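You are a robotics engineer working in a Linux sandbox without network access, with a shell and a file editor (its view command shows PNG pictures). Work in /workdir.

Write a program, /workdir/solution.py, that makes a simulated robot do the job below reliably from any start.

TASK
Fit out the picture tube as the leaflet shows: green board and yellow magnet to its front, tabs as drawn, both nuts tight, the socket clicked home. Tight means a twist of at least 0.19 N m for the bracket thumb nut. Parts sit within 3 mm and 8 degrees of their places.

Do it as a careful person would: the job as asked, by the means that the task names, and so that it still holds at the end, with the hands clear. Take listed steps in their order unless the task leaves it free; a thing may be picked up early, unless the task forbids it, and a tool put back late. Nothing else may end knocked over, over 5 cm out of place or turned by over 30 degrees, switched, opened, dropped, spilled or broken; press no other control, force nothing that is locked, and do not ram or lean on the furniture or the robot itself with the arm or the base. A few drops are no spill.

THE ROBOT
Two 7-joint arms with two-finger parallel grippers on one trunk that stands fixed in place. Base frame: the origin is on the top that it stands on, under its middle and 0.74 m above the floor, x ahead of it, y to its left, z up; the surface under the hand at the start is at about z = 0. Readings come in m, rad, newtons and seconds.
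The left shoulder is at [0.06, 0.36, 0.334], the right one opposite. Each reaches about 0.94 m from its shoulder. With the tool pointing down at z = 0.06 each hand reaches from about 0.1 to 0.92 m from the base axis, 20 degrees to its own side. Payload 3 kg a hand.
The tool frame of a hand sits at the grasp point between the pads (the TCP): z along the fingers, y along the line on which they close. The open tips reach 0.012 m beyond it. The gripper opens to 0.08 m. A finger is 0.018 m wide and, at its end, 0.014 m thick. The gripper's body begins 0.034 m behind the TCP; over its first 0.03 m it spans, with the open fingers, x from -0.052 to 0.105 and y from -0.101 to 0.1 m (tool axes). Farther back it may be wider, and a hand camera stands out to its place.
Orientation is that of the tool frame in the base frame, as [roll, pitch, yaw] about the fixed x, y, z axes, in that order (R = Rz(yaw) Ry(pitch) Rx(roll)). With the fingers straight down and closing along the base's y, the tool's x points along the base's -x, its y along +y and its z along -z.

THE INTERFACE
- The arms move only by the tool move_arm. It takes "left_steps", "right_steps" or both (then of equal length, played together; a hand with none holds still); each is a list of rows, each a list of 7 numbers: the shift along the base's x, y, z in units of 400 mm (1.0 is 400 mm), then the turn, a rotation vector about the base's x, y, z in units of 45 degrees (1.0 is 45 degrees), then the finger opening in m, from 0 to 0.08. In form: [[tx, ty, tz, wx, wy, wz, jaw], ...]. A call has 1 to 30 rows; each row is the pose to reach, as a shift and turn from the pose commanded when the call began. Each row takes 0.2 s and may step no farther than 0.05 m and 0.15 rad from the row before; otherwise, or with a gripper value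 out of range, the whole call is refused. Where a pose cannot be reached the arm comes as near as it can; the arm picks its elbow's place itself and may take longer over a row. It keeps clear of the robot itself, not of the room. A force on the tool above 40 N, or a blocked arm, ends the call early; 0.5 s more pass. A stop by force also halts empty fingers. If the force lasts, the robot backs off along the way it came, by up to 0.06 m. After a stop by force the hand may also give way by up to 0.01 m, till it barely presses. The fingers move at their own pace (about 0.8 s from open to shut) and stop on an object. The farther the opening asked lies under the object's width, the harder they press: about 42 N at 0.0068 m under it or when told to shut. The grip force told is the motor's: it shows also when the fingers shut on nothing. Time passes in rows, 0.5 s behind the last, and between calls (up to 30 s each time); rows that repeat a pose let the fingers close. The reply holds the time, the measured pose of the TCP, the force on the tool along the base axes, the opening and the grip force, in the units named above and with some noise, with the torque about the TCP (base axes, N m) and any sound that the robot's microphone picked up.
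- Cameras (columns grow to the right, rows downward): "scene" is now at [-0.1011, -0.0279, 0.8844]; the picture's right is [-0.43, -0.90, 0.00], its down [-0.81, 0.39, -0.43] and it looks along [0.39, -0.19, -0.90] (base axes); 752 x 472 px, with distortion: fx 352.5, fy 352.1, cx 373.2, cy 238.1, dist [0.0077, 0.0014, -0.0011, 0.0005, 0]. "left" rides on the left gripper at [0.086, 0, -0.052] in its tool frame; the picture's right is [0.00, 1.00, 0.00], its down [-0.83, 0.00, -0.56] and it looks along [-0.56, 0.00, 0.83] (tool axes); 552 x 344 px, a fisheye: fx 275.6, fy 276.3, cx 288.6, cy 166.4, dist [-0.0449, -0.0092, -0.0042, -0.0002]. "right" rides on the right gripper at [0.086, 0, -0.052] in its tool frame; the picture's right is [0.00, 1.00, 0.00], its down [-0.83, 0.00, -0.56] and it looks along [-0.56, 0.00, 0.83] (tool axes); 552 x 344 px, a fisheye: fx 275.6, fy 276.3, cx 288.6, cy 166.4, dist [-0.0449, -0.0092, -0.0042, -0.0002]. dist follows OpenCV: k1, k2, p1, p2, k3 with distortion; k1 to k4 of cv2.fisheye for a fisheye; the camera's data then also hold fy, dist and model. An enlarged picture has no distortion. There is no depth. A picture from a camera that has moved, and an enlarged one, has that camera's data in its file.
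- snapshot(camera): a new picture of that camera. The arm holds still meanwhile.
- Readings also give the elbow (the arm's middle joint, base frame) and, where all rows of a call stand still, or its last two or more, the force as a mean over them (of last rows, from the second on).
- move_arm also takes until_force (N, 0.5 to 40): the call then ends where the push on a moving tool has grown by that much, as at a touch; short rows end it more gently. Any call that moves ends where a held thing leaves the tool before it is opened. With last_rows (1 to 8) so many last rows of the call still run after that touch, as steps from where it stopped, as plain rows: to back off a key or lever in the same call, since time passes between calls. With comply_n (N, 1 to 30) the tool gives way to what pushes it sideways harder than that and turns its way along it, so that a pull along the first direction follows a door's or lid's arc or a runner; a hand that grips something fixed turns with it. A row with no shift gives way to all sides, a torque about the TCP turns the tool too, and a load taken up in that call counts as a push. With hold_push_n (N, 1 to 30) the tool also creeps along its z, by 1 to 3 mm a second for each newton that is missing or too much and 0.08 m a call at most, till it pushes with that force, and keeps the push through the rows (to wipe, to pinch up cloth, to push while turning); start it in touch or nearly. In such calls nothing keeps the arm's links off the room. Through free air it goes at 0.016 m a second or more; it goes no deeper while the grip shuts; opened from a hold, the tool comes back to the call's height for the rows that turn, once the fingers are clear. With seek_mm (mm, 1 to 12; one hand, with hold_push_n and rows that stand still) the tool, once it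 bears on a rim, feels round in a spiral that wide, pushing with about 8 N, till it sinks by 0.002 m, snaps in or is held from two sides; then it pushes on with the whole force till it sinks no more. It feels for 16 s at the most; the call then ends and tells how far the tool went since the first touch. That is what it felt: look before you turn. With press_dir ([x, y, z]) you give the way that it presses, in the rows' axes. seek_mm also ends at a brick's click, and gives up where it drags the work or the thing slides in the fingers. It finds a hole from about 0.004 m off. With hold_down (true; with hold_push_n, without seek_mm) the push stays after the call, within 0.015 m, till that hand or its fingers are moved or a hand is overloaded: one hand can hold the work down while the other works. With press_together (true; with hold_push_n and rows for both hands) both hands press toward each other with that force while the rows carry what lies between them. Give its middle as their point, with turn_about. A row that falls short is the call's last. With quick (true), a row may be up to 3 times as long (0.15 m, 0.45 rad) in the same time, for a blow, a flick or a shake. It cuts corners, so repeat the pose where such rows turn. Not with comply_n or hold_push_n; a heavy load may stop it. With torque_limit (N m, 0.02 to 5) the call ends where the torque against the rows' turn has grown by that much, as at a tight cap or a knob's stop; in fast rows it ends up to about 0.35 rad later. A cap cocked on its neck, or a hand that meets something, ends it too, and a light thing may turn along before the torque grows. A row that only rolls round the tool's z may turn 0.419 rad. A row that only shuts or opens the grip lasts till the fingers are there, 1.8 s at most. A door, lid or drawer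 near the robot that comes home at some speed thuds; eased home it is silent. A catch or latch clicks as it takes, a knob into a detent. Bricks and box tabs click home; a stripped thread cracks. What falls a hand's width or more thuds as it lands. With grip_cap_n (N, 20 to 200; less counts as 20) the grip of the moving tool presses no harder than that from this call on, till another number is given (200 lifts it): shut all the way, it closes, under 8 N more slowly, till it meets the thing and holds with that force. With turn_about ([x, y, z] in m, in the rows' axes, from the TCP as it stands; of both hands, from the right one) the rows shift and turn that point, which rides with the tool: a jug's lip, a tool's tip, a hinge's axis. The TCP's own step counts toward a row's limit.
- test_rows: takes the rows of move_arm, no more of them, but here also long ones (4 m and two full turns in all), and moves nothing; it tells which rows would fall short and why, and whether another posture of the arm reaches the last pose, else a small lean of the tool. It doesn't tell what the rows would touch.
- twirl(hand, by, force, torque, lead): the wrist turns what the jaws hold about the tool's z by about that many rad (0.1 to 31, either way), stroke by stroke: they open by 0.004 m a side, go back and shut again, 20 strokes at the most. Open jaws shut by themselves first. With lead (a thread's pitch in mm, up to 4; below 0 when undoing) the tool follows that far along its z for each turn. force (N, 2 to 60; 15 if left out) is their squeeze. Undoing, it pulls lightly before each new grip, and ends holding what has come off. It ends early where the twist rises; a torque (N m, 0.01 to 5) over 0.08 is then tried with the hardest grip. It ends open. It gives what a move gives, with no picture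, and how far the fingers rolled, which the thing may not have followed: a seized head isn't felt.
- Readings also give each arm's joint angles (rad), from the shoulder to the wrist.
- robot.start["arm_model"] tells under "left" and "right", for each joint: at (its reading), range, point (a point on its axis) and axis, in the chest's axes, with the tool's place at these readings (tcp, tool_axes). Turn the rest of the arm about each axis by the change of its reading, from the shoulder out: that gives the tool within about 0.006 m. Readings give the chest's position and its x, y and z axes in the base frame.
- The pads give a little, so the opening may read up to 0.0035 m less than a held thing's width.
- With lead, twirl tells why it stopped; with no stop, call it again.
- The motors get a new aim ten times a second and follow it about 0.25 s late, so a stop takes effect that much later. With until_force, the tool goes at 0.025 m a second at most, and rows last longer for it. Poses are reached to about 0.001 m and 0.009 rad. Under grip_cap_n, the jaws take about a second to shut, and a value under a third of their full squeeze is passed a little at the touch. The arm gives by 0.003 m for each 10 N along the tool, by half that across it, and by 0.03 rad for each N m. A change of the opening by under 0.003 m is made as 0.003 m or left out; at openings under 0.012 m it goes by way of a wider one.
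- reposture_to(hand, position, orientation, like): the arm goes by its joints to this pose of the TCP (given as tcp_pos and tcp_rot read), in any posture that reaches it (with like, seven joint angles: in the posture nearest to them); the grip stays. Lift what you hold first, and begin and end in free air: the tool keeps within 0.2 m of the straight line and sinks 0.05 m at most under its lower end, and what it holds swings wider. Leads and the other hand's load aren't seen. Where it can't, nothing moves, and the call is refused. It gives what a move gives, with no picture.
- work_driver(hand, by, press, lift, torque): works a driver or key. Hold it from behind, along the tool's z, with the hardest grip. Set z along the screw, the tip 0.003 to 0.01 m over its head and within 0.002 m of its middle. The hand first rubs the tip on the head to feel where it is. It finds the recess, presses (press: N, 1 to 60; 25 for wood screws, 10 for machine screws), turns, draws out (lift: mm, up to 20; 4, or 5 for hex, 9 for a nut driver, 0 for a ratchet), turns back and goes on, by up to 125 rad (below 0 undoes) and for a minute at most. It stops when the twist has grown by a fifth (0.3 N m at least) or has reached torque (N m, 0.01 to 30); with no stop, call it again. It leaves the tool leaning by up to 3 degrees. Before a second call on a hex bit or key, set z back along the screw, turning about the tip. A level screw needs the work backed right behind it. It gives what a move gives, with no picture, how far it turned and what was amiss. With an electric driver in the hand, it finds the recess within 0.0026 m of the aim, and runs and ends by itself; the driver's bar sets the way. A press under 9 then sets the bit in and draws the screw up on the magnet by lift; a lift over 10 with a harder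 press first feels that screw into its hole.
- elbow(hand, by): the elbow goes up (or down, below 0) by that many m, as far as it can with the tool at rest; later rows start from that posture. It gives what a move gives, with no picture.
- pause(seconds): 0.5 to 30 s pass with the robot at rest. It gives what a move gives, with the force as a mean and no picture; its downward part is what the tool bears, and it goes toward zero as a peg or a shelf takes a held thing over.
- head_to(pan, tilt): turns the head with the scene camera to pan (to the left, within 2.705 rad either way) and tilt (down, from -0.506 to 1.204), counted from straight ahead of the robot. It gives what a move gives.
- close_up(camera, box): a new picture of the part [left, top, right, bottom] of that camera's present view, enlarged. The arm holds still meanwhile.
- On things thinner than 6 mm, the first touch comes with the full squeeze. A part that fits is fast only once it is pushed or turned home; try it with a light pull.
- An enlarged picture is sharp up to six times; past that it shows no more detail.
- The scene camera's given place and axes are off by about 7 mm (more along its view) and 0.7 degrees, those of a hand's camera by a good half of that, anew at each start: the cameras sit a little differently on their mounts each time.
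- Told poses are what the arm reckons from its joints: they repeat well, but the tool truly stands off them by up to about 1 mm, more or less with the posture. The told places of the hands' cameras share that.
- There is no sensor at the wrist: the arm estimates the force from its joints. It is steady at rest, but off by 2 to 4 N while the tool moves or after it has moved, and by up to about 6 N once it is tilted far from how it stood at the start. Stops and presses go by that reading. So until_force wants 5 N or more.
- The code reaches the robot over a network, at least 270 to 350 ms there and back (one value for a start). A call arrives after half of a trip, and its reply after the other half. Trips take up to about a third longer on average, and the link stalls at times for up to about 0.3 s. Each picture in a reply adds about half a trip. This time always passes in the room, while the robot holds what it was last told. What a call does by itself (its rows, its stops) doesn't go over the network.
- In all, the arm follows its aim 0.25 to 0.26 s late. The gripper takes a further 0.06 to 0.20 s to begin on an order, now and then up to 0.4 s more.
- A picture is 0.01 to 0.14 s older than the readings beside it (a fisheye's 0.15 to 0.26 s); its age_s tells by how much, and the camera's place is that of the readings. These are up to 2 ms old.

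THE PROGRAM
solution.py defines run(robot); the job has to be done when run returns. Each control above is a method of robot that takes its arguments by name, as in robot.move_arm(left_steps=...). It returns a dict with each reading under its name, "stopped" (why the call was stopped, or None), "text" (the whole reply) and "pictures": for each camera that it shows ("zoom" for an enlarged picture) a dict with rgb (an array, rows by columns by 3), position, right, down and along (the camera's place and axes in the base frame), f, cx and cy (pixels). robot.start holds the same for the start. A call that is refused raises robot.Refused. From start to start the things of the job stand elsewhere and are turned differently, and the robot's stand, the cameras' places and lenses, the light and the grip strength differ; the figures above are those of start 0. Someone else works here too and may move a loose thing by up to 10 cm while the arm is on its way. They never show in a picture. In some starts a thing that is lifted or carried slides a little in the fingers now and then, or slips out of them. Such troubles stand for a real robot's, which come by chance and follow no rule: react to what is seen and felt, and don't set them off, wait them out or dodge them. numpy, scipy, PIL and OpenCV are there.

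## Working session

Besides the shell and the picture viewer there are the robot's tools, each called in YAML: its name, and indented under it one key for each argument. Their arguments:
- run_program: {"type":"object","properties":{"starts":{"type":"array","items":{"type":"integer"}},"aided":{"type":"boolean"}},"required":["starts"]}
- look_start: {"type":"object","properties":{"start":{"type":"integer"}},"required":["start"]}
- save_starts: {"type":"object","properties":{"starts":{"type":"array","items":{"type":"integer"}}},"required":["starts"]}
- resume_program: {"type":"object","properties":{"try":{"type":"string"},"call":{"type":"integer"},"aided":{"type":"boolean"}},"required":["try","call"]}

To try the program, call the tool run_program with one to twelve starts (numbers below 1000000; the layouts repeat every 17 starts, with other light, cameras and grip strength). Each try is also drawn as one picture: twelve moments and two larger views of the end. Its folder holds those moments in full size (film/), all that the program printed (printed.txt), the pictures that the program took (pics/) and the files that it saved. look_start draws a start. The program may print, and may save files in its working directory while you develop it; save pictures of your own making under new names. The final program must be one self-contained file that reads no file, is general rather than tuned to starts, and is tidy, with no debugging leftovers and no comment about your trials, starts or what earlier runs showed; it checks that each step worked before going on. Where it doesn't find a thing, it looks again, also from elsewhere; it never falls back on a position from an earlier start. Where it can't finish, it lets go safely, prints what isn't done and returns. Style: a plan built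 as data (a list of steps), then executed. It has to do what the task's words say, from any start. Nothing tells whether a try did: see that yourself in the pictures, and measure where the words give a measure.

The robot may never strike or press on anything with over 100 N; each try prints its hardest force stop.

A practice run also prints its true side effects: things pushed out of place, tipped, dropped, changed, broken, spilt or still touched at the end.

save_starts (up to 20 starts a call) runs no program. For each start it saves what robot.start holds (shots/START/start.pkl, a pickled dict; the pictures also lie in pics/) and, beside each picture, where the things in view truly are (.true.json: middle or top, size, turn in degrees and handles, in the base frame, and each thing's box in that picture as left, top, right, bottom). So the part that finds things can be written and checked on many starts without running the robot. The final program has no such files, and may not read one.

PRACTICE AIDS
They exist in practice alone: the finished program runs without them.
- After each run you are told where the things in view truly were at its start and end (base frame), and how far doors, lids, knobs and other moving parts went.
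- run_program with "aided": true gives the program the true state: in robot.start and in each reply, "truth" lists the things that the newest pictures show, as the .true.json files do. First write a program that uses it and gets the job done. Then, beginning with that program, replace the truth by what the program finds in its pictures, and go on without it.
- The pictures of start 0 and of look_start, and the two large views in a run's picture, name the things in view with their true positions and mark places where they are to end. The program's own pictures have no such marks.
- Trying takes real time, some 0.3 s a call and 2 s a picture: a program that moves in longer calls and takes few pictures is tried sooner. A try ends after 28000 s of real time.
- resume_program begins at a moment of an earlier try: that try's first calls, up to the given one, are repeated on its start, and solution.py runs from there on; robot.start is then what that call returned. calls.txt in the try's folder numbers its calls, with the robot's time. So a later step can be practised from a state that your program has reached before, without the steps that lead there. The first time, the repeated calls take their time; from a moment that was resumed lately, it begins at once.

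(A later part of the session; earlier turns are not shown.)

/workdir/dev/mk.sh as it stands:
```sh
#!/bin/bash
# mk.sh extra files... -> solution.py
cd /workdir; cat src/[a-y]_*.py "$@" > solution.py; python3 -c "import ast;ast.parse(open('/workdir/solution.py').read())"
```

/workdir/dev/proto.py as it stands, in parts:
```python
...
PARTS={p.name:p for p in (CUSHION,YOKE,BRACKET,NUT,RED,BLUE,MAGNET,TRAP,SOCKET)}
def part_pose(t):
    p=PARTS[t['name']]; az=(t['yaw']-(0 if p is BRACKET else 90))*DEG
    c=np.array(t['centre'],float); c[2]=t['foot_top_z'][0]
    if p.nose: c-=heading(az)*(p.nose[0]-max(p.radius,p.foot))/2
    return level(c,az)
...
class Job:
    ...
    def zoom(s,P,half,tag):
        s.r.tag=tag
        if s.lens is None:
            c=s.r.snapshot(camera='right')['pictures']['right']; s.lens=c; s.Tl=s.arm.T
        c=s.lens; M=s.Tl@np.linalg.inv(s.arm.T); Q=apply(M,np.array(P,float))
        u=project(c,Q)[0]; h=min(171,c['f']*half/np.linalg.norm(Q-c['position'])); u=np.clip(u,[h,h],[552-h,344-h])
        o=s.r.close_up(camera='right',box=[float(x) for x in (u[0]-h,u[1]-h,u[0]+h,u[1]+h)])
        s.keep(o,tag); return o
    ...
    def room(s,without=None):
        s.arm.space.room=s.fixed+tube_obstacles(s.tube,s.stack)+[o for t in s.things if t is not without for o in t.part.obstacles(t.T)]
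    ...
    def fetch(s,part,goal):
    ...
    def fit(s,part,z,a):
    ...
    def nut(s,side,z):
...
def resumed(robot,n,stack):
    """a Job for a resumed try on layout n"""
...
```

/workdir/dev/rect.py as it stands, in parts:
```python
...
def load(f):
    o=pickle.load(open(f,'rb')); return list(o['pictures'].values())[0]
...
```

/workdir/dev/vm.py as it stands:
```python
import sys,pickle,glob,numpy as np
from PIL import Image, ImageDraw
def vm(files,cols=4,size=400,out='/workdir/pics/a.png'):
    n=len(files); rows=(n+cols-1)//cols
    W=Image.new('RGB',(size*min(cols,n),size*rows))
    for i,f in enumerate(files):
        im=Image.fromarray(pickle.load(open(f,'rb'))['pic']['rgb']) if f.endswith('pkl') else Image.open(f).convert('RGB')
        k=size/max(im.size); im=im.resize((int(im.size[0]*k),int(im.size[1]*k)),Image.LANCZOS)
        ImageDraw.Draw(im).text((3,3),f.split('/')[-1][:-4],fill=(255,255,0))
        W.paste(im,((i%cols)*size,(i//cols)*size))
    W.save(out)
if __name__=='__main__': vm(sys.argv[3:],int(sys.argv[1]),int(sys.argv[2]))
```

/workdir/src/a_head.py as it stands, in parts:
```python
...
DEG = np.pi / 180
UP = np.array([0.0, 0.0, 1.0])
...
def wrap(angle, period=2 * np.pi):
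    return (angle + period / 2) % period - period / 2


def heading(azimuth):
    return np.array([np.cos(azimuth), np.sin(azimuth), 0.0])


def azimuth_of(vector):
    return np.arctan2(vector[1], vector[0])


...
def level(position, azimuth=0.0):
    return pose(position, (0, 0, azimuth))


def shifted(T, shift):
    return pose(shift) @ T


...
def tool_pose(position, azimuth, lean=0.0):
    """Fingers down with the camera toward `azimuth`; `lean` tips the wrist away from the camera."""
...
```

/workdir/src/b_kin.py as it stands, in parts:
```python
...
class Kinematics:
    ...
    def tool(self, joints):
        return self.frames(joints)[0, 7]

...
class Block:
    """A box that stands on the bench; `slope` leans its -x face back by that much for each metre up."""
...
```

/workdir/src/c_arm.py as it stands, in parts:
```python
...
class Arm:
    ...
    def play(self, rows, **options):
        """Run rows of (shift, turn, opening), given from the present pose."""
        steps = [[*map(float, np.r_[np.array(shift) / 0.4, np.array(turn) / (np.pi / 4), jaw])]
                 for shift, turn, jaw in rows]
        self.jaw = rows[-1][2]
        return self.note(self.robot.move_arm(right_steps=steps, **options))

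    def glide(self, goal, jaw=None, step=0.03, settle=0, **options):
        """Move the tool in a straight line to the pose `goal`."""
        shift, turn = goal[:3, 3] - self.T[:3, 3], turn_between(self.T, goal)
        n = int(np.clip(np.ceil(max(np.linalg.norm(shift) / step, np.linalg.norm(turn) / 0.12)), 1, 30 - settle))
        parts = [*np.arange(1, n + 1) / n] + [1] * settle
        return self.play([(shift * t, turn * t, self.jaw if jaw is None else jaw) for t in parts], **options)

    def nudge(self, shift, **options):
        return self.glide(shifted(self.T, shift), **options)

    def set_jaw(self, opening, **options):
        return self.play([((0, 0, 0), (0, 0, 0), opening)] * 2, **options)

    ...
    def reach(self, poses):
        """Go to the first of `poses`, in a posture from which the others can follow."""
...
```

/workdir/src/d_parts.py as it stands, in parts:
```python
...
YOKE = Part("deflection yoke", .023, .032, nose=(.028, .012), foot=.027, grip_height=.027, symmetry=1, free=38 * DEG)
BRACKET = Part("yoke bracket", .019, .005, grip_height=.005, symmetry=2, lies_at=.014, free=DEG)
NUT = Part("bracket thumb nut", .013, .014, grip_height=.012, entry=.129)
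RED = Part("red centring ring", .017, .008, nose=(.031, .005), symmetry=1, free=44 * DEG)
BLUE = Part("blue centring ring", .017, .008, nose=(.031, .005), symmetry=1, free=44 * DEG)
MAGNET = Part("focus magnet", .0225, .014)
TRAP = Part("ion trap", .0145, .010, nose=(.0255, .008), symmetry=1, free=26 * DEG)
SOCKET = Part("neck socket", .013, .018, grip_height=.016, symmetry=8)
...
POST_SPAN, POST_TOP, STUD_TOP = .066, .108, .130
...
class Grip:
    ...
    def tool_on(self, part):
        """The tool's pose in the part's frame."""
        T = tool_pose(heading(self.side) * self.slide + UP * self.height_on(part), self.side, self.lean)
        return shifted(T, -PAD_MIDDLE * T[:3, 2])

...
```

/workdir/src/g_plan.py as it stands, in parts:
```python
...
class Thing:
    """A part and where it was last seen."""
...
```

resume_program:
  try: "018_start15"
  call: 173
  aided: true

```text
start 15: the program ran to its end; ended at 550 s after 50 calls; force stops 0; side effects: none; picture: runs/023_start15/film.png
truly, at the start (base frame, m): rubber cushion ring middle [0.294, -0.23, 0.004], turned 54.0 degrees; deflection yoke middle [0.266, -0.306, 0.016], turned -91.0 degrees; yoke bracket middle [0.224, -0.584, 0.017], turned 7.0 degrees; red centring ring middle [0.306, -0.137, 0.004], turned -54.0 degrees; blue centring ring middle [0.366, -0.227, 0.004], turned 73.0 degrees; focus magnet middle [0.166, -0.137, 0.007], turned -115.0 degrees; ion trap middle [0.353, -0.296, 0.005], turned 81.0 degrees; bracket thumb nut middle [0.336, -0.581, 0.007], turned -172.0 degrees; bracket thumb nut middle [0.174, -0.661, 0.007], turned -92.0 degrees; neck socket middle [0.391, -0.546, 0.009], turned -86.0 degrees; picture tube leaflet middle [0.568, -0.399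, 0.133], turned -103.0 degrees; picture tube middle [0.257, -0.45, 0.086], turned -90.0 degrees; bracket rest middle [0.224, -0.584, 0.007], turned -83.0 degrees; turret leaflet middle [0.564, 0.18, 0.133], turned -90.0 degrees; tall glass tube middle [0.229, -0.748, 0.053], turned -90.0 degrees; detent star middle [0.32, -0.04, 0.006], turned -90.0 degrees
truly, at the end (base frame, m): deflection yoke middle [0.257, -0.453, 0.092], turned -90.0 degrees; yoke bracket middle [0.257, -0.452, 0.111], turned 89.0 degrees; red centring ring middle [0.306, -0.137, 0.004], turned -54.0 degrees; blue centring ring middle [0.366, -0.227, 0.004], turned 73.0 degrees; focus magnet middle [0.166, -0.137, 0.007], turned -115.0 degrees; ion trap middle [0.353, -0.296, 0.005], turned 81.0 degrees; bracket thumb nut middle [0.256, -0.518, 0.12], turned -25.0 degrees; bracket thumb nut middle [0.174, -0.661, 0.007], turned -92.0 degrees; neck socket middle [0.391, -0.546, 0.009], turned -86.0 degrees; picture tube middle [0.257, -0.452, 0.086], turned -91.0 degrees; bracket rest middle [0.224, -0.584, 0.007], turned -83.0 degrees; tall glass tube middle [0.229, -0.748, 0.053], turned -90.0 degrees; yellow coil can middle [0.177, -0.748, 0.037], turned -90.0 degrees; tube shield middle [0.125, -0.748, 0.043], turned -90.0 degrees; black metal tube middle [0.229, -0.798, 0.036], turned -90.0 degrees; red metal tube middle [0.177, -0.798, 0.036], turned -90.0 degrees
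push 0.1338 [0.03, 1.37, 10.24] 0.0249 None
push 0.1338 [-0.64, 1.83, 14.05] 0.0249 None
push 0.1336 [-1.76, 2.55, 21.05] 0.0249 None
push 0.1335 [-2.86, 3.4, 28.8] 0.0249 None
push 0.1335 [-3.8, 4.33, 36.3] 0.0249 None
undone [7.0]
2 [-15.0] -84.1 ['fingers rolled: 0.908', 'strokes: 2']
2 [-19.0] -100.3 ['fingers rolled: 0.908', 'strokes: 3']
4 [-19.0] -108.7 ['fingers rolled: 0.908', 'strokes: 2']
7 [-20.0] -108.8 ['fingers rolled: 0.908', 'strokes: 2']
10 [-16.0] -60.2 ['fingers rolled: 0.157', 'strokes: 4', 'stopped: it turns too hard, or the strokes slip, at about 0.53 N m']
15 [-25.0] -106.5 ['fingers rolled: 0.908', 'strokes: 4']
22 [-25.0] -96.8 ['fingers rolled: 0.908', 'strokes: 3']
30 [-25.0] -59.8 ['fingers rolled: 0.262', 'strokes: 3', 'stopped: it turns too hard, or the strokes slip, at about 0.37 N m']
60 [-25.0] -71.8 ['fingers rolled: 0.227', 'strokes: 2', 'stopped: it turns too hard, or the strokes slip, at about 0.42 N m']
```

```bash
cd /workdir; cat > dev/r3.py <<'E'
def known(J,names):
    T={}
    import json
    for c in ['scene','right','left']:
        for t in json.load(open(f'/workdir/shots/15/pics/000_{c}.true.json'))['things']: T[(t['name'],tuple(t['centre']))]=t
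    J.things=[Thing(PARTS[t['name']],part_pose(t)) for t in T.values() if t['name'] in PARTS and PARTS[t['name']] in names and t['centre']!=[0.336,-0.581,0.007]]
    print([(t.part.name,t.T[:3,3]) for t in J.things])
def run(robot):
    J=resumed(robot,15,[(YOKE,.076,0),(BRACKET,.108,90)]); A=J.arm; A.jaw=0
    J.tube=level((0.257,-0.452,0),179*DEG); J.stack=[(p,J.tube@level((0,0,z),a*DEG)) for p,z,a in [(YOKE,.076,0),(BRACKET,.108,90)]]
    J.stack.append((NUT,J.tube@level((0,POST_SPAN,0.113))))
    known(J,(NUT,RED,BLUE,MAGNET,TRAP,SOCKET))
    if not any(t.part is NUT for t in J.things): J.things.append(Thing(NUT,level((0.174,-0.661,0))))
    J.fixed.append(Block((0.224,-0.584),-83*DEG,(0.022,0.045),0.014))
    A.set_jaw(0.034); A.glide(tool_pose((0.2563,-0.5177,0.132),-np.pi/2)); A.nudge(UP*0.03); J.room()
    at=J.nut(-1,.113)
    z=np.array([0,0,-1.]); o=np.zeros(3); p=A.T[:3,3].copy(); out=azimuth_of(p-J.tube[:3,3]); p[2]=0.131
    A.set_jaw(0.034); A.glide(tool_pose(p,out+0.7))
    for k in range(36):
        A.set_jaw(0); a0=azimuth_of(A.T[:3,0])
        r=A.play([(o,z*a,0) for a in (0.35,0.7,1.05,1.4)],torque_limit=0.25); st=A.stopped; a1=azimuth_of(A.T[:3,0]); w=A.width; t1=r['right_ft_torque'][2]
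        r=A.set_jaw(0.034); a2=azimuth_of(A.T[:3,0])
        A.glide(tool_pose(p,out+0.7)) if 0 else A.play([(np.array(p-A.T[:3,3])*f,-z*wrap(out+0.7-a2)*f,0.034) for f in (0.25,0.5,0.75,1)])
        tr=''
        if k%4==3 or k>26: tr=[(t['centre'],t['yaw']) for t in robot.snapshot(camera='right')['truth'] if t['name'] in (NUT.name,'picture tube') and t['centre'][2]>0.05]
        print('STROKE',k,'turned %.2f spring %.3f Tz %.2f w %.4f'%(wrap(a0-a1),wrap(a1-a2)/0.03,t1-r['right_ft_torque'][2],w),st,tr,flush=True)
E
dev/mk.sh dev/log.py dev/proto.py dev/r3.py
```

```text
(no output)
```

resume_program:
  try: "018_start15"
  call: 173
  aided: true

```text
start 15: the program ran to its end; ended at 616 s after 188 calls; force stops 0; side effects: pt tube is still touched; picture: runs/024_start15/film.png
truly, at the start (base frame, m): rubber cushion ring middle [0.294, -0.23, 0.004], turned 54.0 degrees; deflection yoke middle [0.266, -0.306, 0.016], turned -91.0 degrees; yoke bracket middle [0.224, -0.584, 0.017], turned 7.0 degrees; red centring ring middle [0.306, -0.137, 0.004], turned -54.0 degrees; blue centring ring middle [0.366, -0.227, 0.004], turned 73.0 degrees; focus magnet middle [0.166, -0.137, 0.007], turned -115.0 degrees; ion trap middle [0.353, -0.296, 0.005], turned 81.0 degrees; bracket thumb nut middle [0.336, -0.581, 0.007], turned -172.0 degrees; bracket thumb nut middle [0.174, -0.661, 0.007], turned -92.0 degrees; neck socket middle [0.391, -0.546, 0.009], turned -86.0 degrees; picture tube leaflet middle [0.568, -0.399, 0.133], turned -103.0 degrees; picture tube middle [0.257, -0.45, 0.086], turned -90.0 degrees; bracket rest middle [0.224, -0.584, 0.007], turned -83.0 degrees; turret leaflet middle [0.564, 0.18, 0.133], turned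 -90.0 degrees; tall glass tube middle [0.229, -0.748, 0.053], turned -90.0 degrees; detent star middle [0.32, -0.04, 0.006], turned -90.0 degrees
truly, at the end (base frame, m): deflection yoke middle [0.248, -0.42, 0.093], turned -97.0 degrees; yoke bracket middle [0.248, -0.42, 0.112], turned 82.0 degrees; red centring ring middle [0.306, -0.137, 0.004], turned -54.0 degrees; blue centring ring middle [0.366, -0.227, 0.004], turned 73.0 degrees; focus magnet middle [0.166, -0.137, 0.007], turned -115.0 degrees; ion trap middle [0.353, -0.296, 0.005], turned 81.0 degrees; bracket thumb nut middle [0.24, -0.486, 0.121], turned -34.0 degrees; bracket thumb nut middle [0.259, -0.355, 0.123], turned 38.0 degrees; neck socket middle [0.391, -0.546, 0.009], turned -86.0 degrees; picture tube middle [0.249, -0.42, 0.087], turned -98.0 degrees; bracket rest middle [0.224, -0.584, 0.007], turned -83.0 degrees; picture tube leaflet middle [0.568, -0.399, 0.133], turned -103.0 degrees; green channel strip middle [0.324, 0.34, 0.039], turned -90.0 degrees; brown channel strip middle [0.324, 0.3, 0.039], turned -90.0 degrees; white channel strip middle [0.274, 0.34, 0.039], turned -90.0 degrees; red channel strip middle [0.274, 0.3, 0.039], turned -90.0 degrees
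.7) p=[0.2585, -0.3861, 0.1309] w=0.0000 F=[0.5, 1.4, 0.7] Tz=0.01 
   #153 move_a t=586 (1.3) p=[0.2585, -0.3861, 0.1309] w=0.0340 F=[0.3, 1.5, 0.8] Tz=0.01 
   #154 move_a t=588 (1.7) p=[0.257, -0.3855, 0.1321] w=0.0340 F=[-7.9, 5.7, 6.1] Tz=-0.24 
STROKE 31 turned 1.40 spring -0.133 Tz 0.00 w 0.0000 None [([0.24, -0.485, 0.121], -34.0), ([0.259, -0.355, 0.123], 38.0), ([0.249, -0.42, 0.087], -99.0)]
   #155 move_a t=590 (4.0) p=[0.2573, -0.3859, 0.1319] w=0.0000 F=[-6.3, 5.9, 5.2] Tz=-0.25 
   #156 move_a t=591 (2.3) p=[0.2587, -0.3865, 0.131] w=0.0000 F=[1.1, 1.3, 1.6] Tz=-0.16 
   #157 move_a t=593 (1.2) p=[0.2582, -0.3869, 0.1309] w=0.0340 F=[1.3, 1.8, 1.9] Tz=0.1 
   #158 move_a t=594 (1.7) p=[0.2577, -0.3846, 0.1321] w=0.0340 F=[-5.7, 10.6, 7.8] Tz=-0.26 
STROKE 32 turned 1.40 spring -0.200 Tz -0.26 w 0.0000 None [([0.24, -0.485, 0.121], -34.0), ([0.259, -0.355, 0.123], 38.0), ([0.249, -0.42, 0.087], -99.0)]
   #159 move_a t=596 (3.6) p=[0.258, -0.3849, 0.1319] w=0.0000 F=[-5.5, 9.4, 6.7] Tz=-0.26 
   #160 move_a t=598 (2.5) p=[0.2595, -0.3863, 0.1312] w=0.0000 F=[-0.2, 1.6, 0.3] Tz=0.08 
   #161 move_a t=600 (1.4) p=[0.2594, -0.3863, 0.1312] w=0.0340 F=[-0.2, 1.4, 0.3] Tz=0.05 
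   #162 move_a t=601 (1.9) p=[0.257, -0.3856, 0.1319] w=0.0340 F=[-6.2, 9.5, 8.1] Tz=-0.26 
STROKE 33 turned 1.40 spring -0.100 Tz 0.03 w 0.0000 None [([0.24, -0.485, 0.122], -34.0), ([0.259, -0.355, 0.123], 38.0), ([0.249, -0.42, 0.087], -99.0)]
   #163 move_a t=603 (4.2) p=[0.257, -0.3858, 0.1318] w=0.0000 F=[-7.2, 10.0, 8.5] Tz=-0.22 
   #164 move_a t=605 (2.9) p=[0.2585, -0.3869, 0.1314] w=0.0000 F=[-0.1, 2.9, 2.3] Tz=0.22 
   #165 move_a t=606 (1.1) p=[0.2584, -0.3869, 0.1314] w=0.0340 F=[-0.5, 2.9, 1.4] Tz=0.16 
   #166 move_a t=608 (1.6) p=[0.2569, -0.3855, 0.1315] w=0.0340 F=[-5.6, 10.2, 7.8] Tz=-0.34 
STROKE 34 turned 1.41 spring -0.233 Tz 0.06 w 0.0000 None [([0.24, -0.485, 0.121], -34.0), ([0.259, -0.355, 0.123], 38.0), ([0.249, -0.42, 0.087], -99.0)]
   #167 move_a t=610 (3.4) p=[0.2569, -0.3856, 0.1313] w=0.0000 F=[-6.6, 9.6, 7.9] Tz=-0.28 
   #168 move_a t=612 (2.9) p=[0.259, -0.3868, 0.1309] w=0.0000 F=[1.6, 0.5, 2.1] Tz=0.08 
   #169 move_a t=613 (1.0) p=[0.2589, -0.3867, 0.1309] w=0.0340 F=[0.3, 1.0, 1.7] Tz=0.04 
   #170 move_a t=615 (2.0) p=[0.2569, -0.3856, 0.1315] w=0.0340 F=[-5.0, 6.8, 6.5] Tz=-0.21 
STROKE 35 turned 1.40 spring 0.000 Tz 0.04 w 0.0000 None [([0.24, -0.486, 0.121], -34.0), ([0.259, -0.355, 0.123], 38.0), ([0.249, -0.42, 0.087], -98.0)]
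```

```bash
cd /workdir; head -50 runs/024_start15/printed.txt | cut -c1-240; grep STROKE runs/024_start15/printed.txt | cut -c1-200 | head -30; python3 dev/vm.py 3 500 runs/024_start15/v*.pkl
```

```text
[('red centring ring', array([ 0.3117, -0.1329,  0.    ])), ('blue centring ring', array([ 0.3593, -0.225 ,  0.    ])), ('focus magnet', array([ 0.166, -0.137,  0.   ])), ('ion trap', array([ 0.3476, -0.2951,  0.    ])), ('bracket thumb nut
   #1 move_a t=330 (2.7) p=[0.2565, -0.5174, 0.1319] w=0.0346 F=[0.5, 1.2, 2.6] Tz=0.02 
   #2 move_a t=331 (1.6) p=[0.2565, -0.5172, 0.132] w=0.0346 F=[0.7, 0.3, 3.1] Tz=0.01 
   #3 move_a t=332 (1.3) p=[0.2567, -0.5177, 0.1616] w=0.0346 F=[1.6, 2.9, 1.6] Tz=-0.05 
bracket thumb nut direct 0.03510804900112476 Grip(side=0, lean=0, slide=0.0) 0.03510804900112476
   #4 move_a t=334 (1.1) p=[0.2565, -0.5174, 0.1616] w=0.0416 F=[1.7, 2.3, 1.5] Tz=-0.07 
   #5 repost t=336 (1.5) p=[0.3143, -0.5477, 0.1616] w=0.0416 F=[0.5, 0.9, 1.7] Tz=0.04 q=[-2.03, -0.22, 1.16, 2.66, -2.42, -0.42, 0.38] 
   #6 repost t=338 (2.5) p=[0.3315, -0.6807, 0.172] w=0.0416 F=[2.0, 1.7, 1.5] Tz=-0.21 q=[-1.85, -0.18, 0.86, 2.81, -1.05, -0.01, 0.38] 
   #7 repost t=341 (2.7) p=[0.1737, -0.6558, 0.1083] w=0.0416 F=[-0.7, 0.4, 0.4] Tz=0.14 q=[-1.8, -0.16, 0.68, 2.95, 0.34, 0.38, 0.37] 
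   #8 repost t=343 (1.6) p=[0.1744, -0.6608, 0.0752] w=0.0416 F=[0.8, -0.1, 2.5] Tz=0.08 q=[-1.94, 0.04, 0.68, 2.96, -0.16, 0.16, 0.51] 
   #9 snapshot pre_thumb
   #10 close_up pre_thumb
   #11 move_a t=345 (1.2) p=[0.1737, -0.6607, 0.0267] w=0.0416 F=[0.3, 0.6, 1.8] Tz=0.1 
   #12 move_a t=346 (2.1) p=[0.1741, -0.662, 0.0156] w=0.0416 F=[0.1, 3.4, 1.2] Tz=0.22 
   #13 move_a t=348 (1.4) p=[0.1741, -0.6618, 0.0155] w=0.0251 F=[0.9, 0.1, -0.4] Tz=-0.02 
   #14 move_a t=349 (1.9) p=[0.1737, -0.6612, 0.0753] w=0.0251 F=[-2.0, 0.5, 0.9] Tz=0.04 
   #15 repost t=351 (1.9) p=[0.2021, -0.6686, 0.0876] w=0.0251 F=[0.8, 2.0, 1.3] Tz=-0.11 q=[-1.84, 0.01, 0.63, 2.94, -0.34, 0.11, 0.3] 
   REFUSED reposture_to it found no way there; nothing moved [-1.63, -0.25, 0.91, 2.72, -1.45, -0.21, -0.92]
   #16 repost t=353 (2.6) p=[0.2715, -0.6708, 0.1204] w=0.0251 F=[-0.1, -0.7, 0.5] Tz=-0.04 q=[-1.78, -0.04, 0.66, 2.9, -0.8, 0.01, 0.09] 
   REFUSED reposture_to it found no way there; nothing moved [-1.59, -0.15, 0.58, 2.66, -1.72, -0.26, -1.03]
   REFUSED reposture_to it found no way there; nothing moved [-1.41, -0.28, 0.71, 2.83, -1.6, -0.23, -0.88]
   #17 repost t=356 (3.4) p=[0.3407, -0.6962, 0.1435] w=0.0251 F=[0.7, 0.9, 0.0] Tz=0.04 q=[-1.81, 0.06, 0.88, 2.83, -0.17, -0.12, -0.04] 
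   #18 repost t=359 (3.4) p=[0.3584, -0.6861, 0.1556] w=0.0251 F=[0.9, 0.0, 0.1] Tz=-0.04 q=[-1.98, 0.15, 1.33, 2.79, 0.85, -0.26, -0.48] 
   #19 repost t=361 (3.2) p=[0.3458, -0.6033, 0.1545] w=0.0251 F=[1.7, 2.1, -0.1] Tz=-0.13 q=[-2.07, 0.29, 1.68, 2.72, 1.74, -0.43, -0.84] 
   #20 repost t=363 (3.3) p=[0.3359, -0.4391, 0.1794] w=0.0251 F=[-1.1, 0.6, 0.0] Tz=0.01 q=[-2.14, 0.37, 2.01, 2.66, 2.57, -0.55, -1.1] 
   #21 repost t=365 (2.0) p=[0.2577, -0.386, 0.1491] w=0.0251 F=[-0.2, 1.9, 1.1] Tz=0.12 q=[-2.3, 0.23, 2.32, 2.82, 2.78, -0.51, -1.21] 
   #22 close_up over_nut
   #23 move_a t=367 (4.5) p=[0.2586, -0.3866, 0.1349] w=0.0251 F=[0.8, 0.3, 2.0] Tz=-0.01 stopped in row 7 (right hand): the force on the tool changed by as much as was asked; the commanded pose now lies on the row's line, as far along as t
  underside at 0.11989999999999996
   #24 close_up down_nut
   #25 move_a t=369 (2.8) p=[0.2586, -0.3866, 0.1349] w=0.0340 F=[0.3, 0.2, 1.7] Tz=-0.03 
   #26 move_a t=371 (2.1) p=[0.2579, -0.386, 0.1308] w=0.0340 F=[-0.4, 1.3, 2.1] Tz=-0.01 
   #27 move_a t=373 (3.0) p=[0.2585, -0.3857, 0.131] w=0.0249 F=[2.4, 2.4, 2.2] Tz=-0.02 
   #28 move_a t=375 (6.4) p=[0.2584, -0.3856, 0.1308] w=0.0249 F=[1.4, 1.1, 1.2] Tz=-0.04 
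   #29 move_a t=376 (2.3) p=[0.2584, -0.3856, 0.1307] w=0.0338 F=[1.5, 1.6, 1.4] Tz=-0.04 
   #30 move_a t=378 (1.7) p=[0.2585, -0.3865, 0.1314] w=0.0338 F=[0.1, 1.6, -0.3] Tz=0.02 
STROKE 0 turned 1.40 spring -0.067 Tz 0.00 w 0.0249 None 
   #31 move_a t=379 (2.5) p=[0.259, -0.3863, 0.1313] w=0.0253 F=[1.8, 3.1, 0.7] Tz=0.01 
   #32 move_a t=380 (4.1) p=[0.2577, -0.3863, 0.1313] w=0.0253 F=[-3.5, 5.1, 2.4] Tz=0.0 
   #33 move_a t=382 (2.9) p=[0.2577, -0.3863, 0.1313] w=0.0342 F=[0.0, 1.4, 1.6] Tz=0.11 
   #34 move_a t=384 (1.6) p=[0.2601, -0.3874, 0.1311] w=0.0342 F=[0.6, 0.8, 1.8] Tz=0.07 
STROKE 1 turned 1.40 spring 0.100 Tz -0.11 w 0.0253 None 
   #35 move_a t=385 (3.4) p=[0.2599, -0.3875, 0.131] w=0.0251 F=[3.6, 4.1, 1.9] Tz=-0.01 
   #36 move_a t=387 (4.1) p=[0.2579, -0.387, 0.1309] w=0.0249 F=[-7.2, 4.9, 3.7] Tz=0.15 
   #37 move_a t=389 (2.7) p=[0.2579, -0.3869, 0.1309] w=0.0338 F=[-0.5, 1.2, 1.6] Tz=0.06 
   #38 move_a t=390 (1.4) p=[0.2603, -0.3873, 0.1309] w=0.0338 F=[-2.1, 2.7, 1.0] Tz=0.11 
STROKE 2 turned 1.41 spring 0.067 Tz 0.09 w 0.0249 None 
   #39 move_a t=392 (2.8) p=[0.2607, -0.3871, 0.1309] w=0.0247 F=[0.3, 3.0, 1.6] Tz=0.0 
   #40 move_a t=394 (5.0) p=[0.2581, -0.3868, 0.1306] w=0.0247 F=[-5.4, -1.6, 1.1] Tz=0.14 
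   #41 move_a t=396 (4.0) p=[0.2581, -0.3868, 0.1306] w=0.0336 F=[0.2, -0.4, -0.3] Tz=0.09 
STROKE 0 turned 1.40 spring -0.067 Tz 0.00 w 0.0249 None 
STROKE 1 turned 1.40 spring 0.100 Tz -0.11 w 0.0253 None 
STROKE 2 turned 1.41 spring 0.067 Tz 0.09 w 0.0249 None 
STROKE 3 turned 1.41 spring 0.133 Tz 0.05 w 0.0247 None [([0.256, -0.517, 0.12], -27.0), ([0.26, -0.385, 0.125], -55.0), ([0.258, -0.451, 0.086], -91.0)]
STROKE 4 turned 1.41 spring 0.067 Tz -0.01 w 0.0253 None 
STROKE 5 turned 1.40 spring -0.067 Tz -0.03 w 0.0253 None 
STROKE 6 turned 1.40 spring 0.000 Tz 0.06 w 0.0247 None 
STROKE 7 turned 1.40 spring -0.067 Tz -0.03 w 0.0247 None [([0.257, -0.516, 0.12], -28.0), ([0.261, -0.384, 0.124], -16.0), ([0.259, -0.45, 0.086], -92.0)]
STROKE 8 turned 1.40 spring -0.100 Tz 0.05 w 0.0251 None 
STROKE 9 turned 1.40 spring 0.000 Tz 0.01 w 0.0247 None 
STROKE 10 turned 1.40 spring -0.067 Tz 0.07 w 0.0245 None 
STROKE 11 turned 1.40 spring -0.067 Tz 0.03 w 0.0245 None [([0.256, -0.514, 0.12], -28.0), ([0.262, -0.382, 0.124], 83.0), ([0.259, -0.448, 0.086], -92.0)]
STROKE 12 turned 1.40 spring 0.000 Tz 0.05 w 0.0245 None 
STROKE 13 turned 1.40 spring 0.000 Tz -0.13 w 0.0245 None 
STROKE 14 turned 1.40 spring -0.067 Tz 0.04 w 0.0245 None 
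STROKE 15 turned 1.40 spring 0.000 Tz 0.07 w 0.0243 None [([0.256, -0.512, 0.12], -28.0), ([0.262, -0.38, 0.123], -126.0), ([0.259, -0.446, 0.086], -92.0)]
STROKE 16 turned 1.40 spring -0.067 Tz 0.14 w 0.0245 None 
STROKE 17 turned 1.18 spring 0.033 Tz -0.01 w 0.0000 stopped in row 4 (right hand): the held thing left the tool; the commanded pose is now the measured one 
STROKE 18 turned 1.41 spring -0.100 Tz -0.12 w 0.0000 None 
STROKE 19 turned 1.41 spring 0.233 Tz -0.01 w 0.0000 None [([0.239, -0.488, 0.12], -33.0), ([0.256, -0.357, 0.123], -1.0), ([0.248, -0.423, 0.086], -97.0)]
STROKE 20 turned 1.41 spring 0.200 Tz 0.02 w 0.0000 None 
STROKE 21 turned 1.40 spring 0.000 Tz 0.02 w 0.0000 None 
STROKE 22 turned 1.40 spring -0.300 Tz -0.11 w 0.0000 None 
STROKE 23 turned 1.40 spring -0.233 Tz -0.12 w 0.0000 None [([0.24, -0.485, 0.122], -34.0), ([0.26, -0.354, 0.123], 38.0), ([0.249, -0.419, 0.087], -99.0)]
STROKE 24 turned 1.40 spring -0.233 Tz 0.12 w 0.0000 None 
STROKE 25 turned 1.40 spring -0.233 Tz -0.12 w 0.0000 None 
STROKE 26 turned 1.41 spring -0.267 Tz -0.02 w 0.0000 None 
STROKE 27 turned 1.41 spring -0.233 Tz -0.06 w 0.0000 None [([0.239, -0.485, 0.121], -34.0), ([0.259, -0.355, 0.123], 38.0), ([0.248, -0.42, 0.087], -99.0)]
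STROKE 28 turned 1.41 spring -0.200 Tz -0.05 w 0.0000 None [([0.239, -0.485, 0.121], -34.0), ([0.259, -0.355, 0.123], 38.0), ([0.249, -0.42, 0.087], -99.0)]
STROKE 29 turned 1.40 spring -0.200 Tz -0.05 w 0.0000 None [([0.24, -0.485, 0.122], -34.0), ([0.259, -0.355, 0.123], 38.0), ([0.249, -0.42, 0.087], -99.0)]
```

View /workdir/runs/024_start15/film.png

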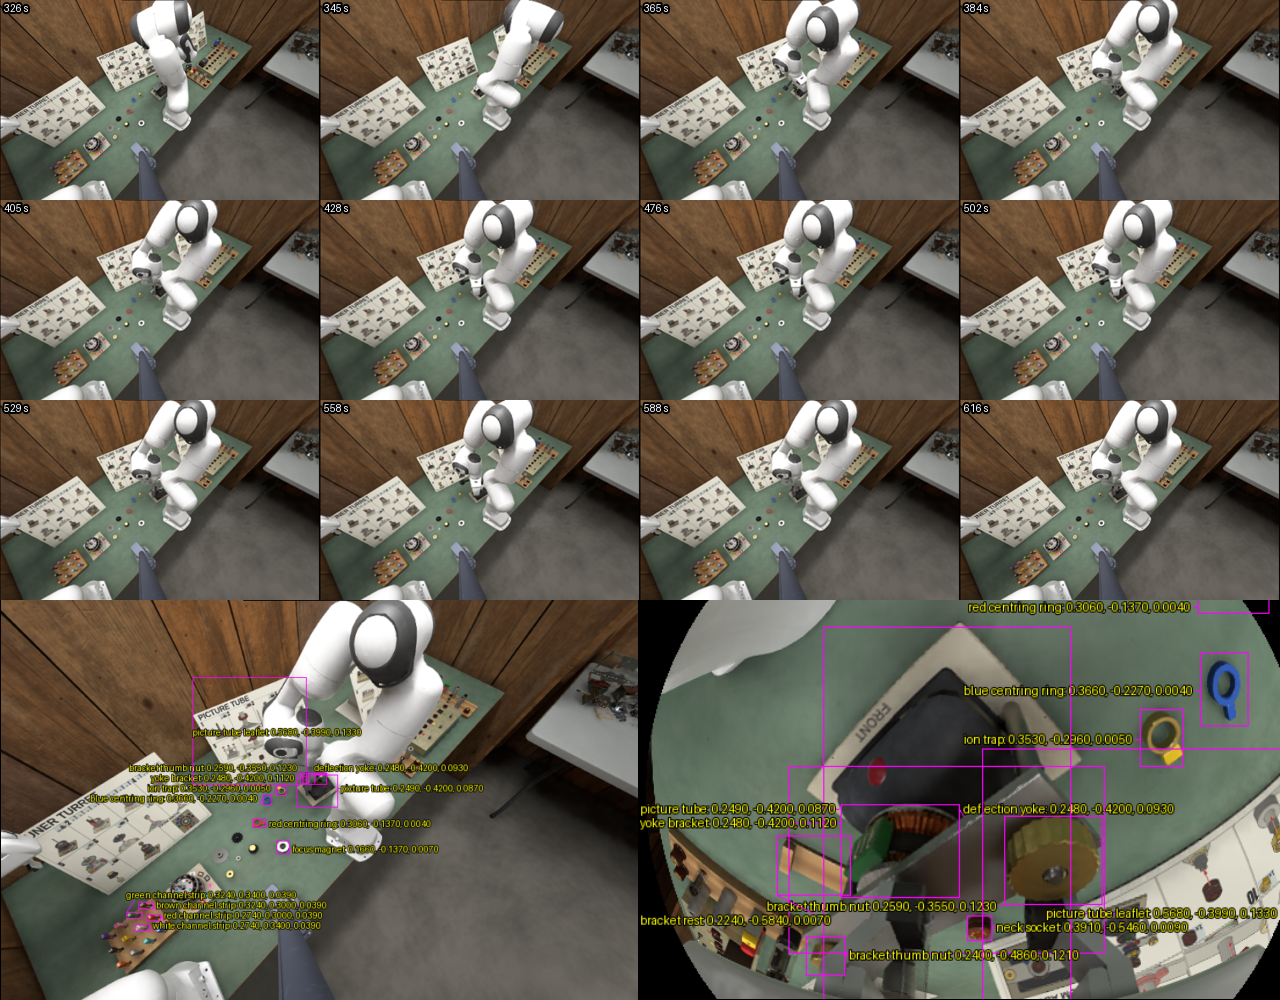

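```bash
cd /workdir; cat > dev/r3.py <<'E'
def run(robot):
    J=resumed(robot,15,[(YOKE,.076,0),(BRACKET,.108,90)]); A=J.arm; A.jaw=0; A.robot=robot
    J.tube=level((0.257,-0.452,0),179*DEG)
    z=np.array([0,0,-1.]); o=np.zeros(3); p=A.T[:3,3].copy(); out=azimuth_of(p-J.tube[:3,3]); p[2]=0.132
    S=1.56; G=0.00010
    def still(jaw): return np.array(A.play([(o,o,jaw)]*3)['right_mean force'])*(1,1,0)
    def tr(): return [(t['centre'],t['yaw']) for t in robot.snapshot(camera='right')['truth'] if t['name'] in (NUT.name,'picture tube') and t['centre'][2]>0.05 and t['centre'][1]>-0.48]
    A.set_jaw(0.034); A.glide(tool_pose(p,out+S/2)); free=still(0.034); t0=time.time()
    F=(.25,.5,.75,1,1,1)
    for k in range(12):
        d0=still(0)-free; p0=A.T[:3,3]; w=A.width; q0=A.joints
        r=A.play([(d0*G*f,z*S*f,0) for f in F],torque_limit=0.25); st=A.stopped; a1=azimuth_of(A.T[:3,0]); t1=r['right_ft_torque'][2]; p1=A.T[:3,3]; q1=A.joints
        held=np.array(r.get('right_mean force',r['right_contact_force']))*(1,1,0)
        d1=held-still(0.034); a2=azimuth_of(A.T[:3,0])
        back=wrap(out+S/2-a2) if st else S
        rows=[(d1*G*f,-z*back*f,0.034) for f in F[:-1]]
        for _ in range(1 if k<9 else 0):
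            rows+=[(d1*G,-z*back,0)]+[(d1*G,z*(S*f-back),0) for f in F[:-1]]+[(d1*G,z*(S-back),0.034)]+[(d1*G,z*(S*(1-f)-back),0.034) for f in F[:-1]]
            rows+=rows[-12:]
        rows+=rows[-1:]
        r=A.play(rows); free=np.array(r['right_mean force'])*(1,1,0)
        print(k,'%.0fs'%(time.time()-t0),'d0',d0[:2],'d1',d1[:2],p0,p1,'w',w,'spring %.2f'%(wrap(a1-a2)/0.03),'Tz',t1,(st or '')[:60],A.stopped,tr(),np.round(q1-q0,2),flush=True)
        if w<0.02: break
    A.glide(tool_pose(A.T[:3,3],out))
E
dev/mk.sh dev/log.py dev/proto.py dev/r3.py; sed -n 170,200p runs/024_start15/calls.txt | tr '\n' ';'
```

```text
170 324.5 s move_arm;171 326.2 s move_arm;172 326.5 s close_up;173 328.4 s pause;174 329.8 s move_arm;175 331.2 s move_arm;176 332.3 s move_arm;177 333.8 s move_arm;178 335.7 s reposture_to;179 338.4 s reposture_to;180 341.3 s reposture_to;181 342.9 s reposture_to;182 343.2 s snapshot;183 343.6 s close_up;184 345.0 s move_arm;185 346.2 s move_arm;186 347.8 s move_arm;187 349.2 s move_arm;188 350.9 s reposture_to;189 353.3 s reposture_to;190 356.5 s reposture_to;191 358.9 s reposture_to;192 361.0 s reposture_to;193 363.1 s reposture_to;194 364.6 s reposture_to;195 364.9 s close_up;196 367.2 s move_arm;197 367.5 s close_up;198 369.1 s move_arm;199 371.0 s move_arm;200 372.6 s move_arm;
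```

resume_program:
  try: "024_start15"
  call: 24
  aided: true

```text
start 15: the program crashed; ended at 57 s after 7 calls; force stops 0; side effects: none; picture: runs/025_start15/film.png
truly, at the start (base frame, m): rubber cushion ring middle [0.294, -0.23, 0.004], turned 54.0 degrees; deflection yoke middle [0.266, -0.306, 0.016], turned -91.0 degrees; yoke bracket middle [0.224, -0.584, 0.017], turned 7.0 degrees; red centring ring middle [0.306, -0.137, 0.004], turned -54.0 degrees; blue centring ring middle [0.366, -0.227, 0.004], turned 73.0 degrees; focus magnet middle [0.166, -0.137, 0.007], turned -115.0 degrees; ion trap middle [0.353, -0.296, 0.005], turned 81.0 degrees; bracket thumb nut middle [0.336, -0.581, 0.007], turned -172.0 degrees; bracket thumb nut middle [0.174, -0.661, 0.007], turned -92.0 degrees; neck socket middle [0.391, -0.546, 0.009], turned -86.0 degrees; picture tube leaflet middle [0.568, -0.399, 0.133], turned -103.0 degrees; picture tube middle [0.257, -0.45, 0.086], turned -90.0 degrees; bracket rest middle [0.224, -0.584, 0.007], turned -83.0 degrees; turret leaflet middle [0.564, 0.18, 0.133], turned -90.0 degrees; tall glass tube middle [0.229, -0.748, 0.053], turned -90.0 degrees; detent star middle [0.32, -0.04, 0.006], turned -90.0 degrees
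truly, at the end (base frame, m): rubber cushion ring middle [0.257, -0.449, 0.072], turned 19.0 degrees; deflection yoke middle [0.266, -0.306, 0.016], turned -91.0 degrees; yoke bracket middle [0.224, -0.584, 0.017], turned 7.0 degrees; red centring ring middle [0.306, -0.137, 0.004], turned -54.0 degrees; blue centring ring middle [0.366, -0.227, 0.004], turned 73.0 degrees; focus magnet middle [0.166, -0.137, 0.007], turned -115.0 degrees; ion trap middle [0.353, -0.296, 0.005], turned 81.0 degrees; bracket thumb nut middle [0.336, -0.581, 0.007], turned -172.0 degrees; bracket thumb nut middle [0.174, -0.661, 0.007], turned -92.0 degrees; neck socket middle [0.391, -0.546, 0.009], turned -86.0 degrees; picture tube middle [0.256, -0.449, 0.086], turned -91.0 degrees; bracket rest middle [0.224, -0.584, 0.007], turned -83.0 degrees; picture tube leaflet middle [0.568, -0.399, 0.133], turned -103.0 degrees; tall glass tube middle [0.229, -0.748, 0.053], turned -90.0 degrees; green channel strip middle [0.324, 0.34, 0.039], turned -90.0 degrees; yellow coil can middle [0.177, -0.748, 0.037], turned -90.0 degrees
Traceback (most recent call last):
  File "solution.py", line 786, in run
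    r=A.play(rows); free=np.array(r['right_mean force'])*(1,1,0)
                                  ~^^^^^^^^^^^^^^^^^^^^
KeyError: 'right_mean force'
```

```bash
cd /workdir; sed -i "s/free=np.array(r\['right_mean force'\])\*(1,1,0)/free=np.array(r.get('right_mean force',r['right_contact_force']))*(1,1,0); print('mean' if 'right_mean force' in r else 'nomean',end=' ')/" dev/r3.py; dev/mk.sh dev/log.py dev/proto.py dev/r3.py
```

```text
(no output)
```

resume_program:
  try: "024_start15"
  call: 197
  aided: true

```text
start 15: the program ran to its end; ended at 523 s after 64 calls; force stops 0; side effects: none; picture: runs/026_start15/film.png
truly, at the start (base frame, m): rubber cushion ring middle [0.294, -0.23, 0.004], turned 54.0 degrees; deflection yoke middle [0.266, -0.306, 0.016], turned -91.0 degrees; yoke bracket middle [0.224, -0.584, 0.017], turned 7.0 degrees; red centring ring middle [0.306, -0.137, 0.004], turned -54.0 degrees; blue centring ring middle [0.366, -0.227, 0.004], turned 73.0 degrees; focus magnet middle [0.166, -0.137, 0.007], turned -115.0 degrees; ion trap middle [0.353, -0.296, 0.005], turned 81.0 degrees; bracket thumb nut middle [0.336, -0.581, 0.007], turned -172.0 degrees; bracket thumb nut middle [0.174, -0.661, 0.007], turned -92.0 degrees; neck socket middle [0.391, -0.546, 0.009], turned -86.0 degrees; picture tube leaflet middle [0.568, -0.399, 0.133], turned -103.0 degrees; picture tube middle [0.257, -0.45, 0.086], turned -90.0 degrees; bracket rest middle [0.224, -0.584, 0.007], turned -83.0 degrees; turret leaflet middle [0.564, 0.18, 0.133], turned -90.0 degrees; tall glass tube middle [0.229, -0.748, 0.053], turned -90.0 degrees; detent star middle [0.32, -0.04, 0.006], turned -90.0 degrees
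truly, at the end (base frame, m): deflection yoke middle [0.257, -0.451, 0.092], turned -89.0 degrees; yoke bracket middle [0.257, -0.451, 0.111], turned 90.0 degrees; red centring ring middle [0.306, -0.137, 0.004], turned -54.0 degrees; blue centring ring middle [0.366, -0.227, 0.004], turned 73.0 degrees; focus magnet middle [0.166, -0.137, 0.007], turned -115.0 degrees; ion trap middle [0.353, -0.296, 0.005], turned 81.0 degrees; bracket thumb nut middle [0.257, -0.517, 0.12], turned -26.0 degrees; bracket thumb nut middle [0.258, -0.385, 0.12], turned -118.0 degrees; neck socket middle [0.391, -0.546, 0.009], turned -86.0 degrees; picture tube middle [0.257, -0.451, 0.086], turned -91.0 degrees; picture tube leaflet middle [0.568, -0.399, 0.133], turned -103.0 degrees; green channel strip middle [0.324, 0.34, 0.039], turned -90.0 degrees; brown channel strip middle [0.324, 0.3, 0.039], turned -90.0 degrees; white channel strip middle [0.274, 0.34, 0.039], turned -90.0 degrees; red channel strip middle [0.274, 0.3, 0.039], turned -90.0 degrees; turret leaflet middle [0.564, 0.18, 0.133], turned -90.0 degrees
257, -0.451, 0.086], -91.0)] [-0.39 -0.25  0.24 -0.08  0.49  0.1   0.95]
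mean 3 114s d0 [0.63 0.86] d1 [0.01 0.19] [ 0.2586 -0.3854  0.1323] [ 0.2585 -0.3855  0.132 ] w 0.0245 spring 0.00 Tz 0.11  None [([0.259, -0.385, 0.123], -90.0), ([0.257, -0.451, 0.086], -91.0)] [-0.38 -0.26  0.23 -0.08  0.48  0.11  0.96]
mean 4 146s d0 [ 0.95 -0.01] d1 [-0.35 -0.32] [ 0.2585 -0.3855  0.1323] [ 0.2585 -0.3855  0.132 ] w 0.0245 spring 0.00 Tz 0.03  None [([0.259, -0.385, 0.123], 1.0), ([0.257, -0.451, 0.086], -91.0)] [-0.39 -0.25  0.24 -0.08  0.48  0.11  0.96]
mean 5 184s d0 [-0.12  0.82] d1 [-0.31  0.34] [ 0.2585 -0.3854  0.1323] [ 0.2585 -0.3854  0.1321] w 0.0245 spring 0.00 Tz -0.09  None [([0.259, -0.385, 0.122], 91.0), ([0.257, -0.451, 0.086], -91.0)] [-0.38 -0.26  0.23 -0.09  0.49  0.11  0.94]
mean 6 221s d0 [ 0.72 -0.27] d1 [ 0.22 -0.52] [ 0.2585 -0.3853  0.1321] [ 0.2586 -0.3853  0.1319] w 0.0245 spring 0.00 Tz 0.03  None [([0.259, -0.385, 0.121], -179.0), ([0.257, -0.451, 0.086], -91.0)] [-0.38 -0.25  0.23 -0.08  0.48  0.11  0.96]
mean 7 257s d0 [-0.5  -0.44] d1 [-0.04 -0.43] [ 0.2585 -0.3854  0.1318] [ 0.2585 -0.3853  0.1316] w 0.0245 spring 0.00 Tz 0.01  None [([0.259, -0.385, 0.12], -90.0), ([0.257, -0.451, 0.086], -91.0)] [-0.36 -0.26  0.22 -0.09  0.48  0.11  0.95]
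mean 8 286s d0 [-0.59  0.88] d1 [ 1.43 -2.47] [ 0.2585 -0.3853  0.1321] [ 0.2585 -0.3858  0.1321] w 0.0245 spring -0.27 Tz 0.06 stopped in row 3 (right hand): the torque grew by the amount None [([0.259, -0.385, 0.12], -118.0), ([0.258, -0.451, 0.086], -91.0)] [-0.06 -0.07  0.03 -0.02  0.11  0.04  0.19]
mean 9 300s d0 [2.07 1.39] d1 [ 1.03 -0.52] [ 0.2592 -0.3851  0.1321] [ 0.2592 -0.3852  0.1322] w 0.0245 spring 0.00 Tz 0.22 stopped in row 2 (right hand): the torque grew by the amount None [([0.259, -0.385, 0.12], -118.0), ([0.258, -0.451, 0.086], -91.0)] [ 0.   -0.   -0.   -0.    0.    0.    0.01]
mean 10 317s d0 [-0.76  0.24] d1 [0.19 0.67] [ 0.2592 -0.3852  0.1321] [ 0.2588 -0.385   0.132 ] w 0.0245 spring 0.00 Tz 0.04 stopped in row 4 (right hand): the torque grew by the amount None [([0.259, -0.385, 0.12], -119.0), ([0.258, -0.451, 0.086], -91.0)] [-0.23 -0.18  0.13 -0.06  0.33  0.08  0.66]
mean 11 332s d0 [0.69 0.56] d1 [-1.   -0.31] [ 0.2589 -0.3848  0.1318] [ 0.2581 -0.3846  0.1316] w 0.0245 spring 0.00 Tz 0.19 stopped in row 2 (right hand): the torque grew by the amount None [([0.258, -0.385, 0.12], -118.0), ([0.257, -0.451, 0.086], -91.0)] [-0.01 -0.01  0.01  0.    0.01  0.01  0.06]
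```

```bash
cd /workdir; tail -2 runs/026_start15/calls.txt; cat > dev/r3.py <<'E'
def known(J,names):
    T={}
    import json
    for c in ['scene','right','left']:
        for t in json.load(open(f'/workdir/shots/15/pics/000_{c}.true.json'))['things']: T[(t['name'],tuple(t['centre']))]=t
    J.things=[Thing(PARTS[t['name']],part_pose(t)) for t in T.values() if t['name'] in PARTS and PARTS[t['name']] in names]
def run(robot):
    J=resumed(robot,15,[]); A=J.arm
    J.tube=level((0.2573,-0.451,0),179.3*DEG); J.stack=[(p,J.tube@level((0,0,z),a*DEG)) for p,z,a in [(YOKE,.076,0),(BRACKET,.108,90)]]
    J.stack+=[(NUT,J.tube@level((0,s*POST_SPAN,0.113))) for s in (-1,1)]
    known(J,(RED,BLUE,MAGNET,TRAP,SOCKET))
    J.fixed.append(Block((0.224,-0.584),-83*DEG,(0.022,0.045),0.014))
    A.nudge(UP*0.02); J.room()
    J.fit(RED,.113,-47.5); J.fit(BLUE,.121,47.5); J.fit(MAGNET,.129,0); J.fit(TRAP,.143,0)
    goal=J.tube@level((0,0,0.158)); grip,goal=J.fetch(SOCKET,goal); tool=goal@grip.tool_on(SOCKET); at=lambda h: shifted(tool,UP*(h-0.158))
    back=-heading(azimuth_of(tool[:3,0]))*0.03
    A.reach([shifted(at(0.18),back),at(0.18),at(0.16)]); J.zoom(goal[:3,3]*(1,1,0)+UP*0.175+back/2,0.04,'beside_socket'); A.glide(at(0.18)); J.zoom(goal[:3,3]*(1,1,0)+UP*0.185,0.03,'over_socket'); print(grip)
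E
dev/mk.sh dev/log.py dev/proto.py dev/r3.py
```

```text
260 520.3 s snapshot
261 522.7 s move_arm
```

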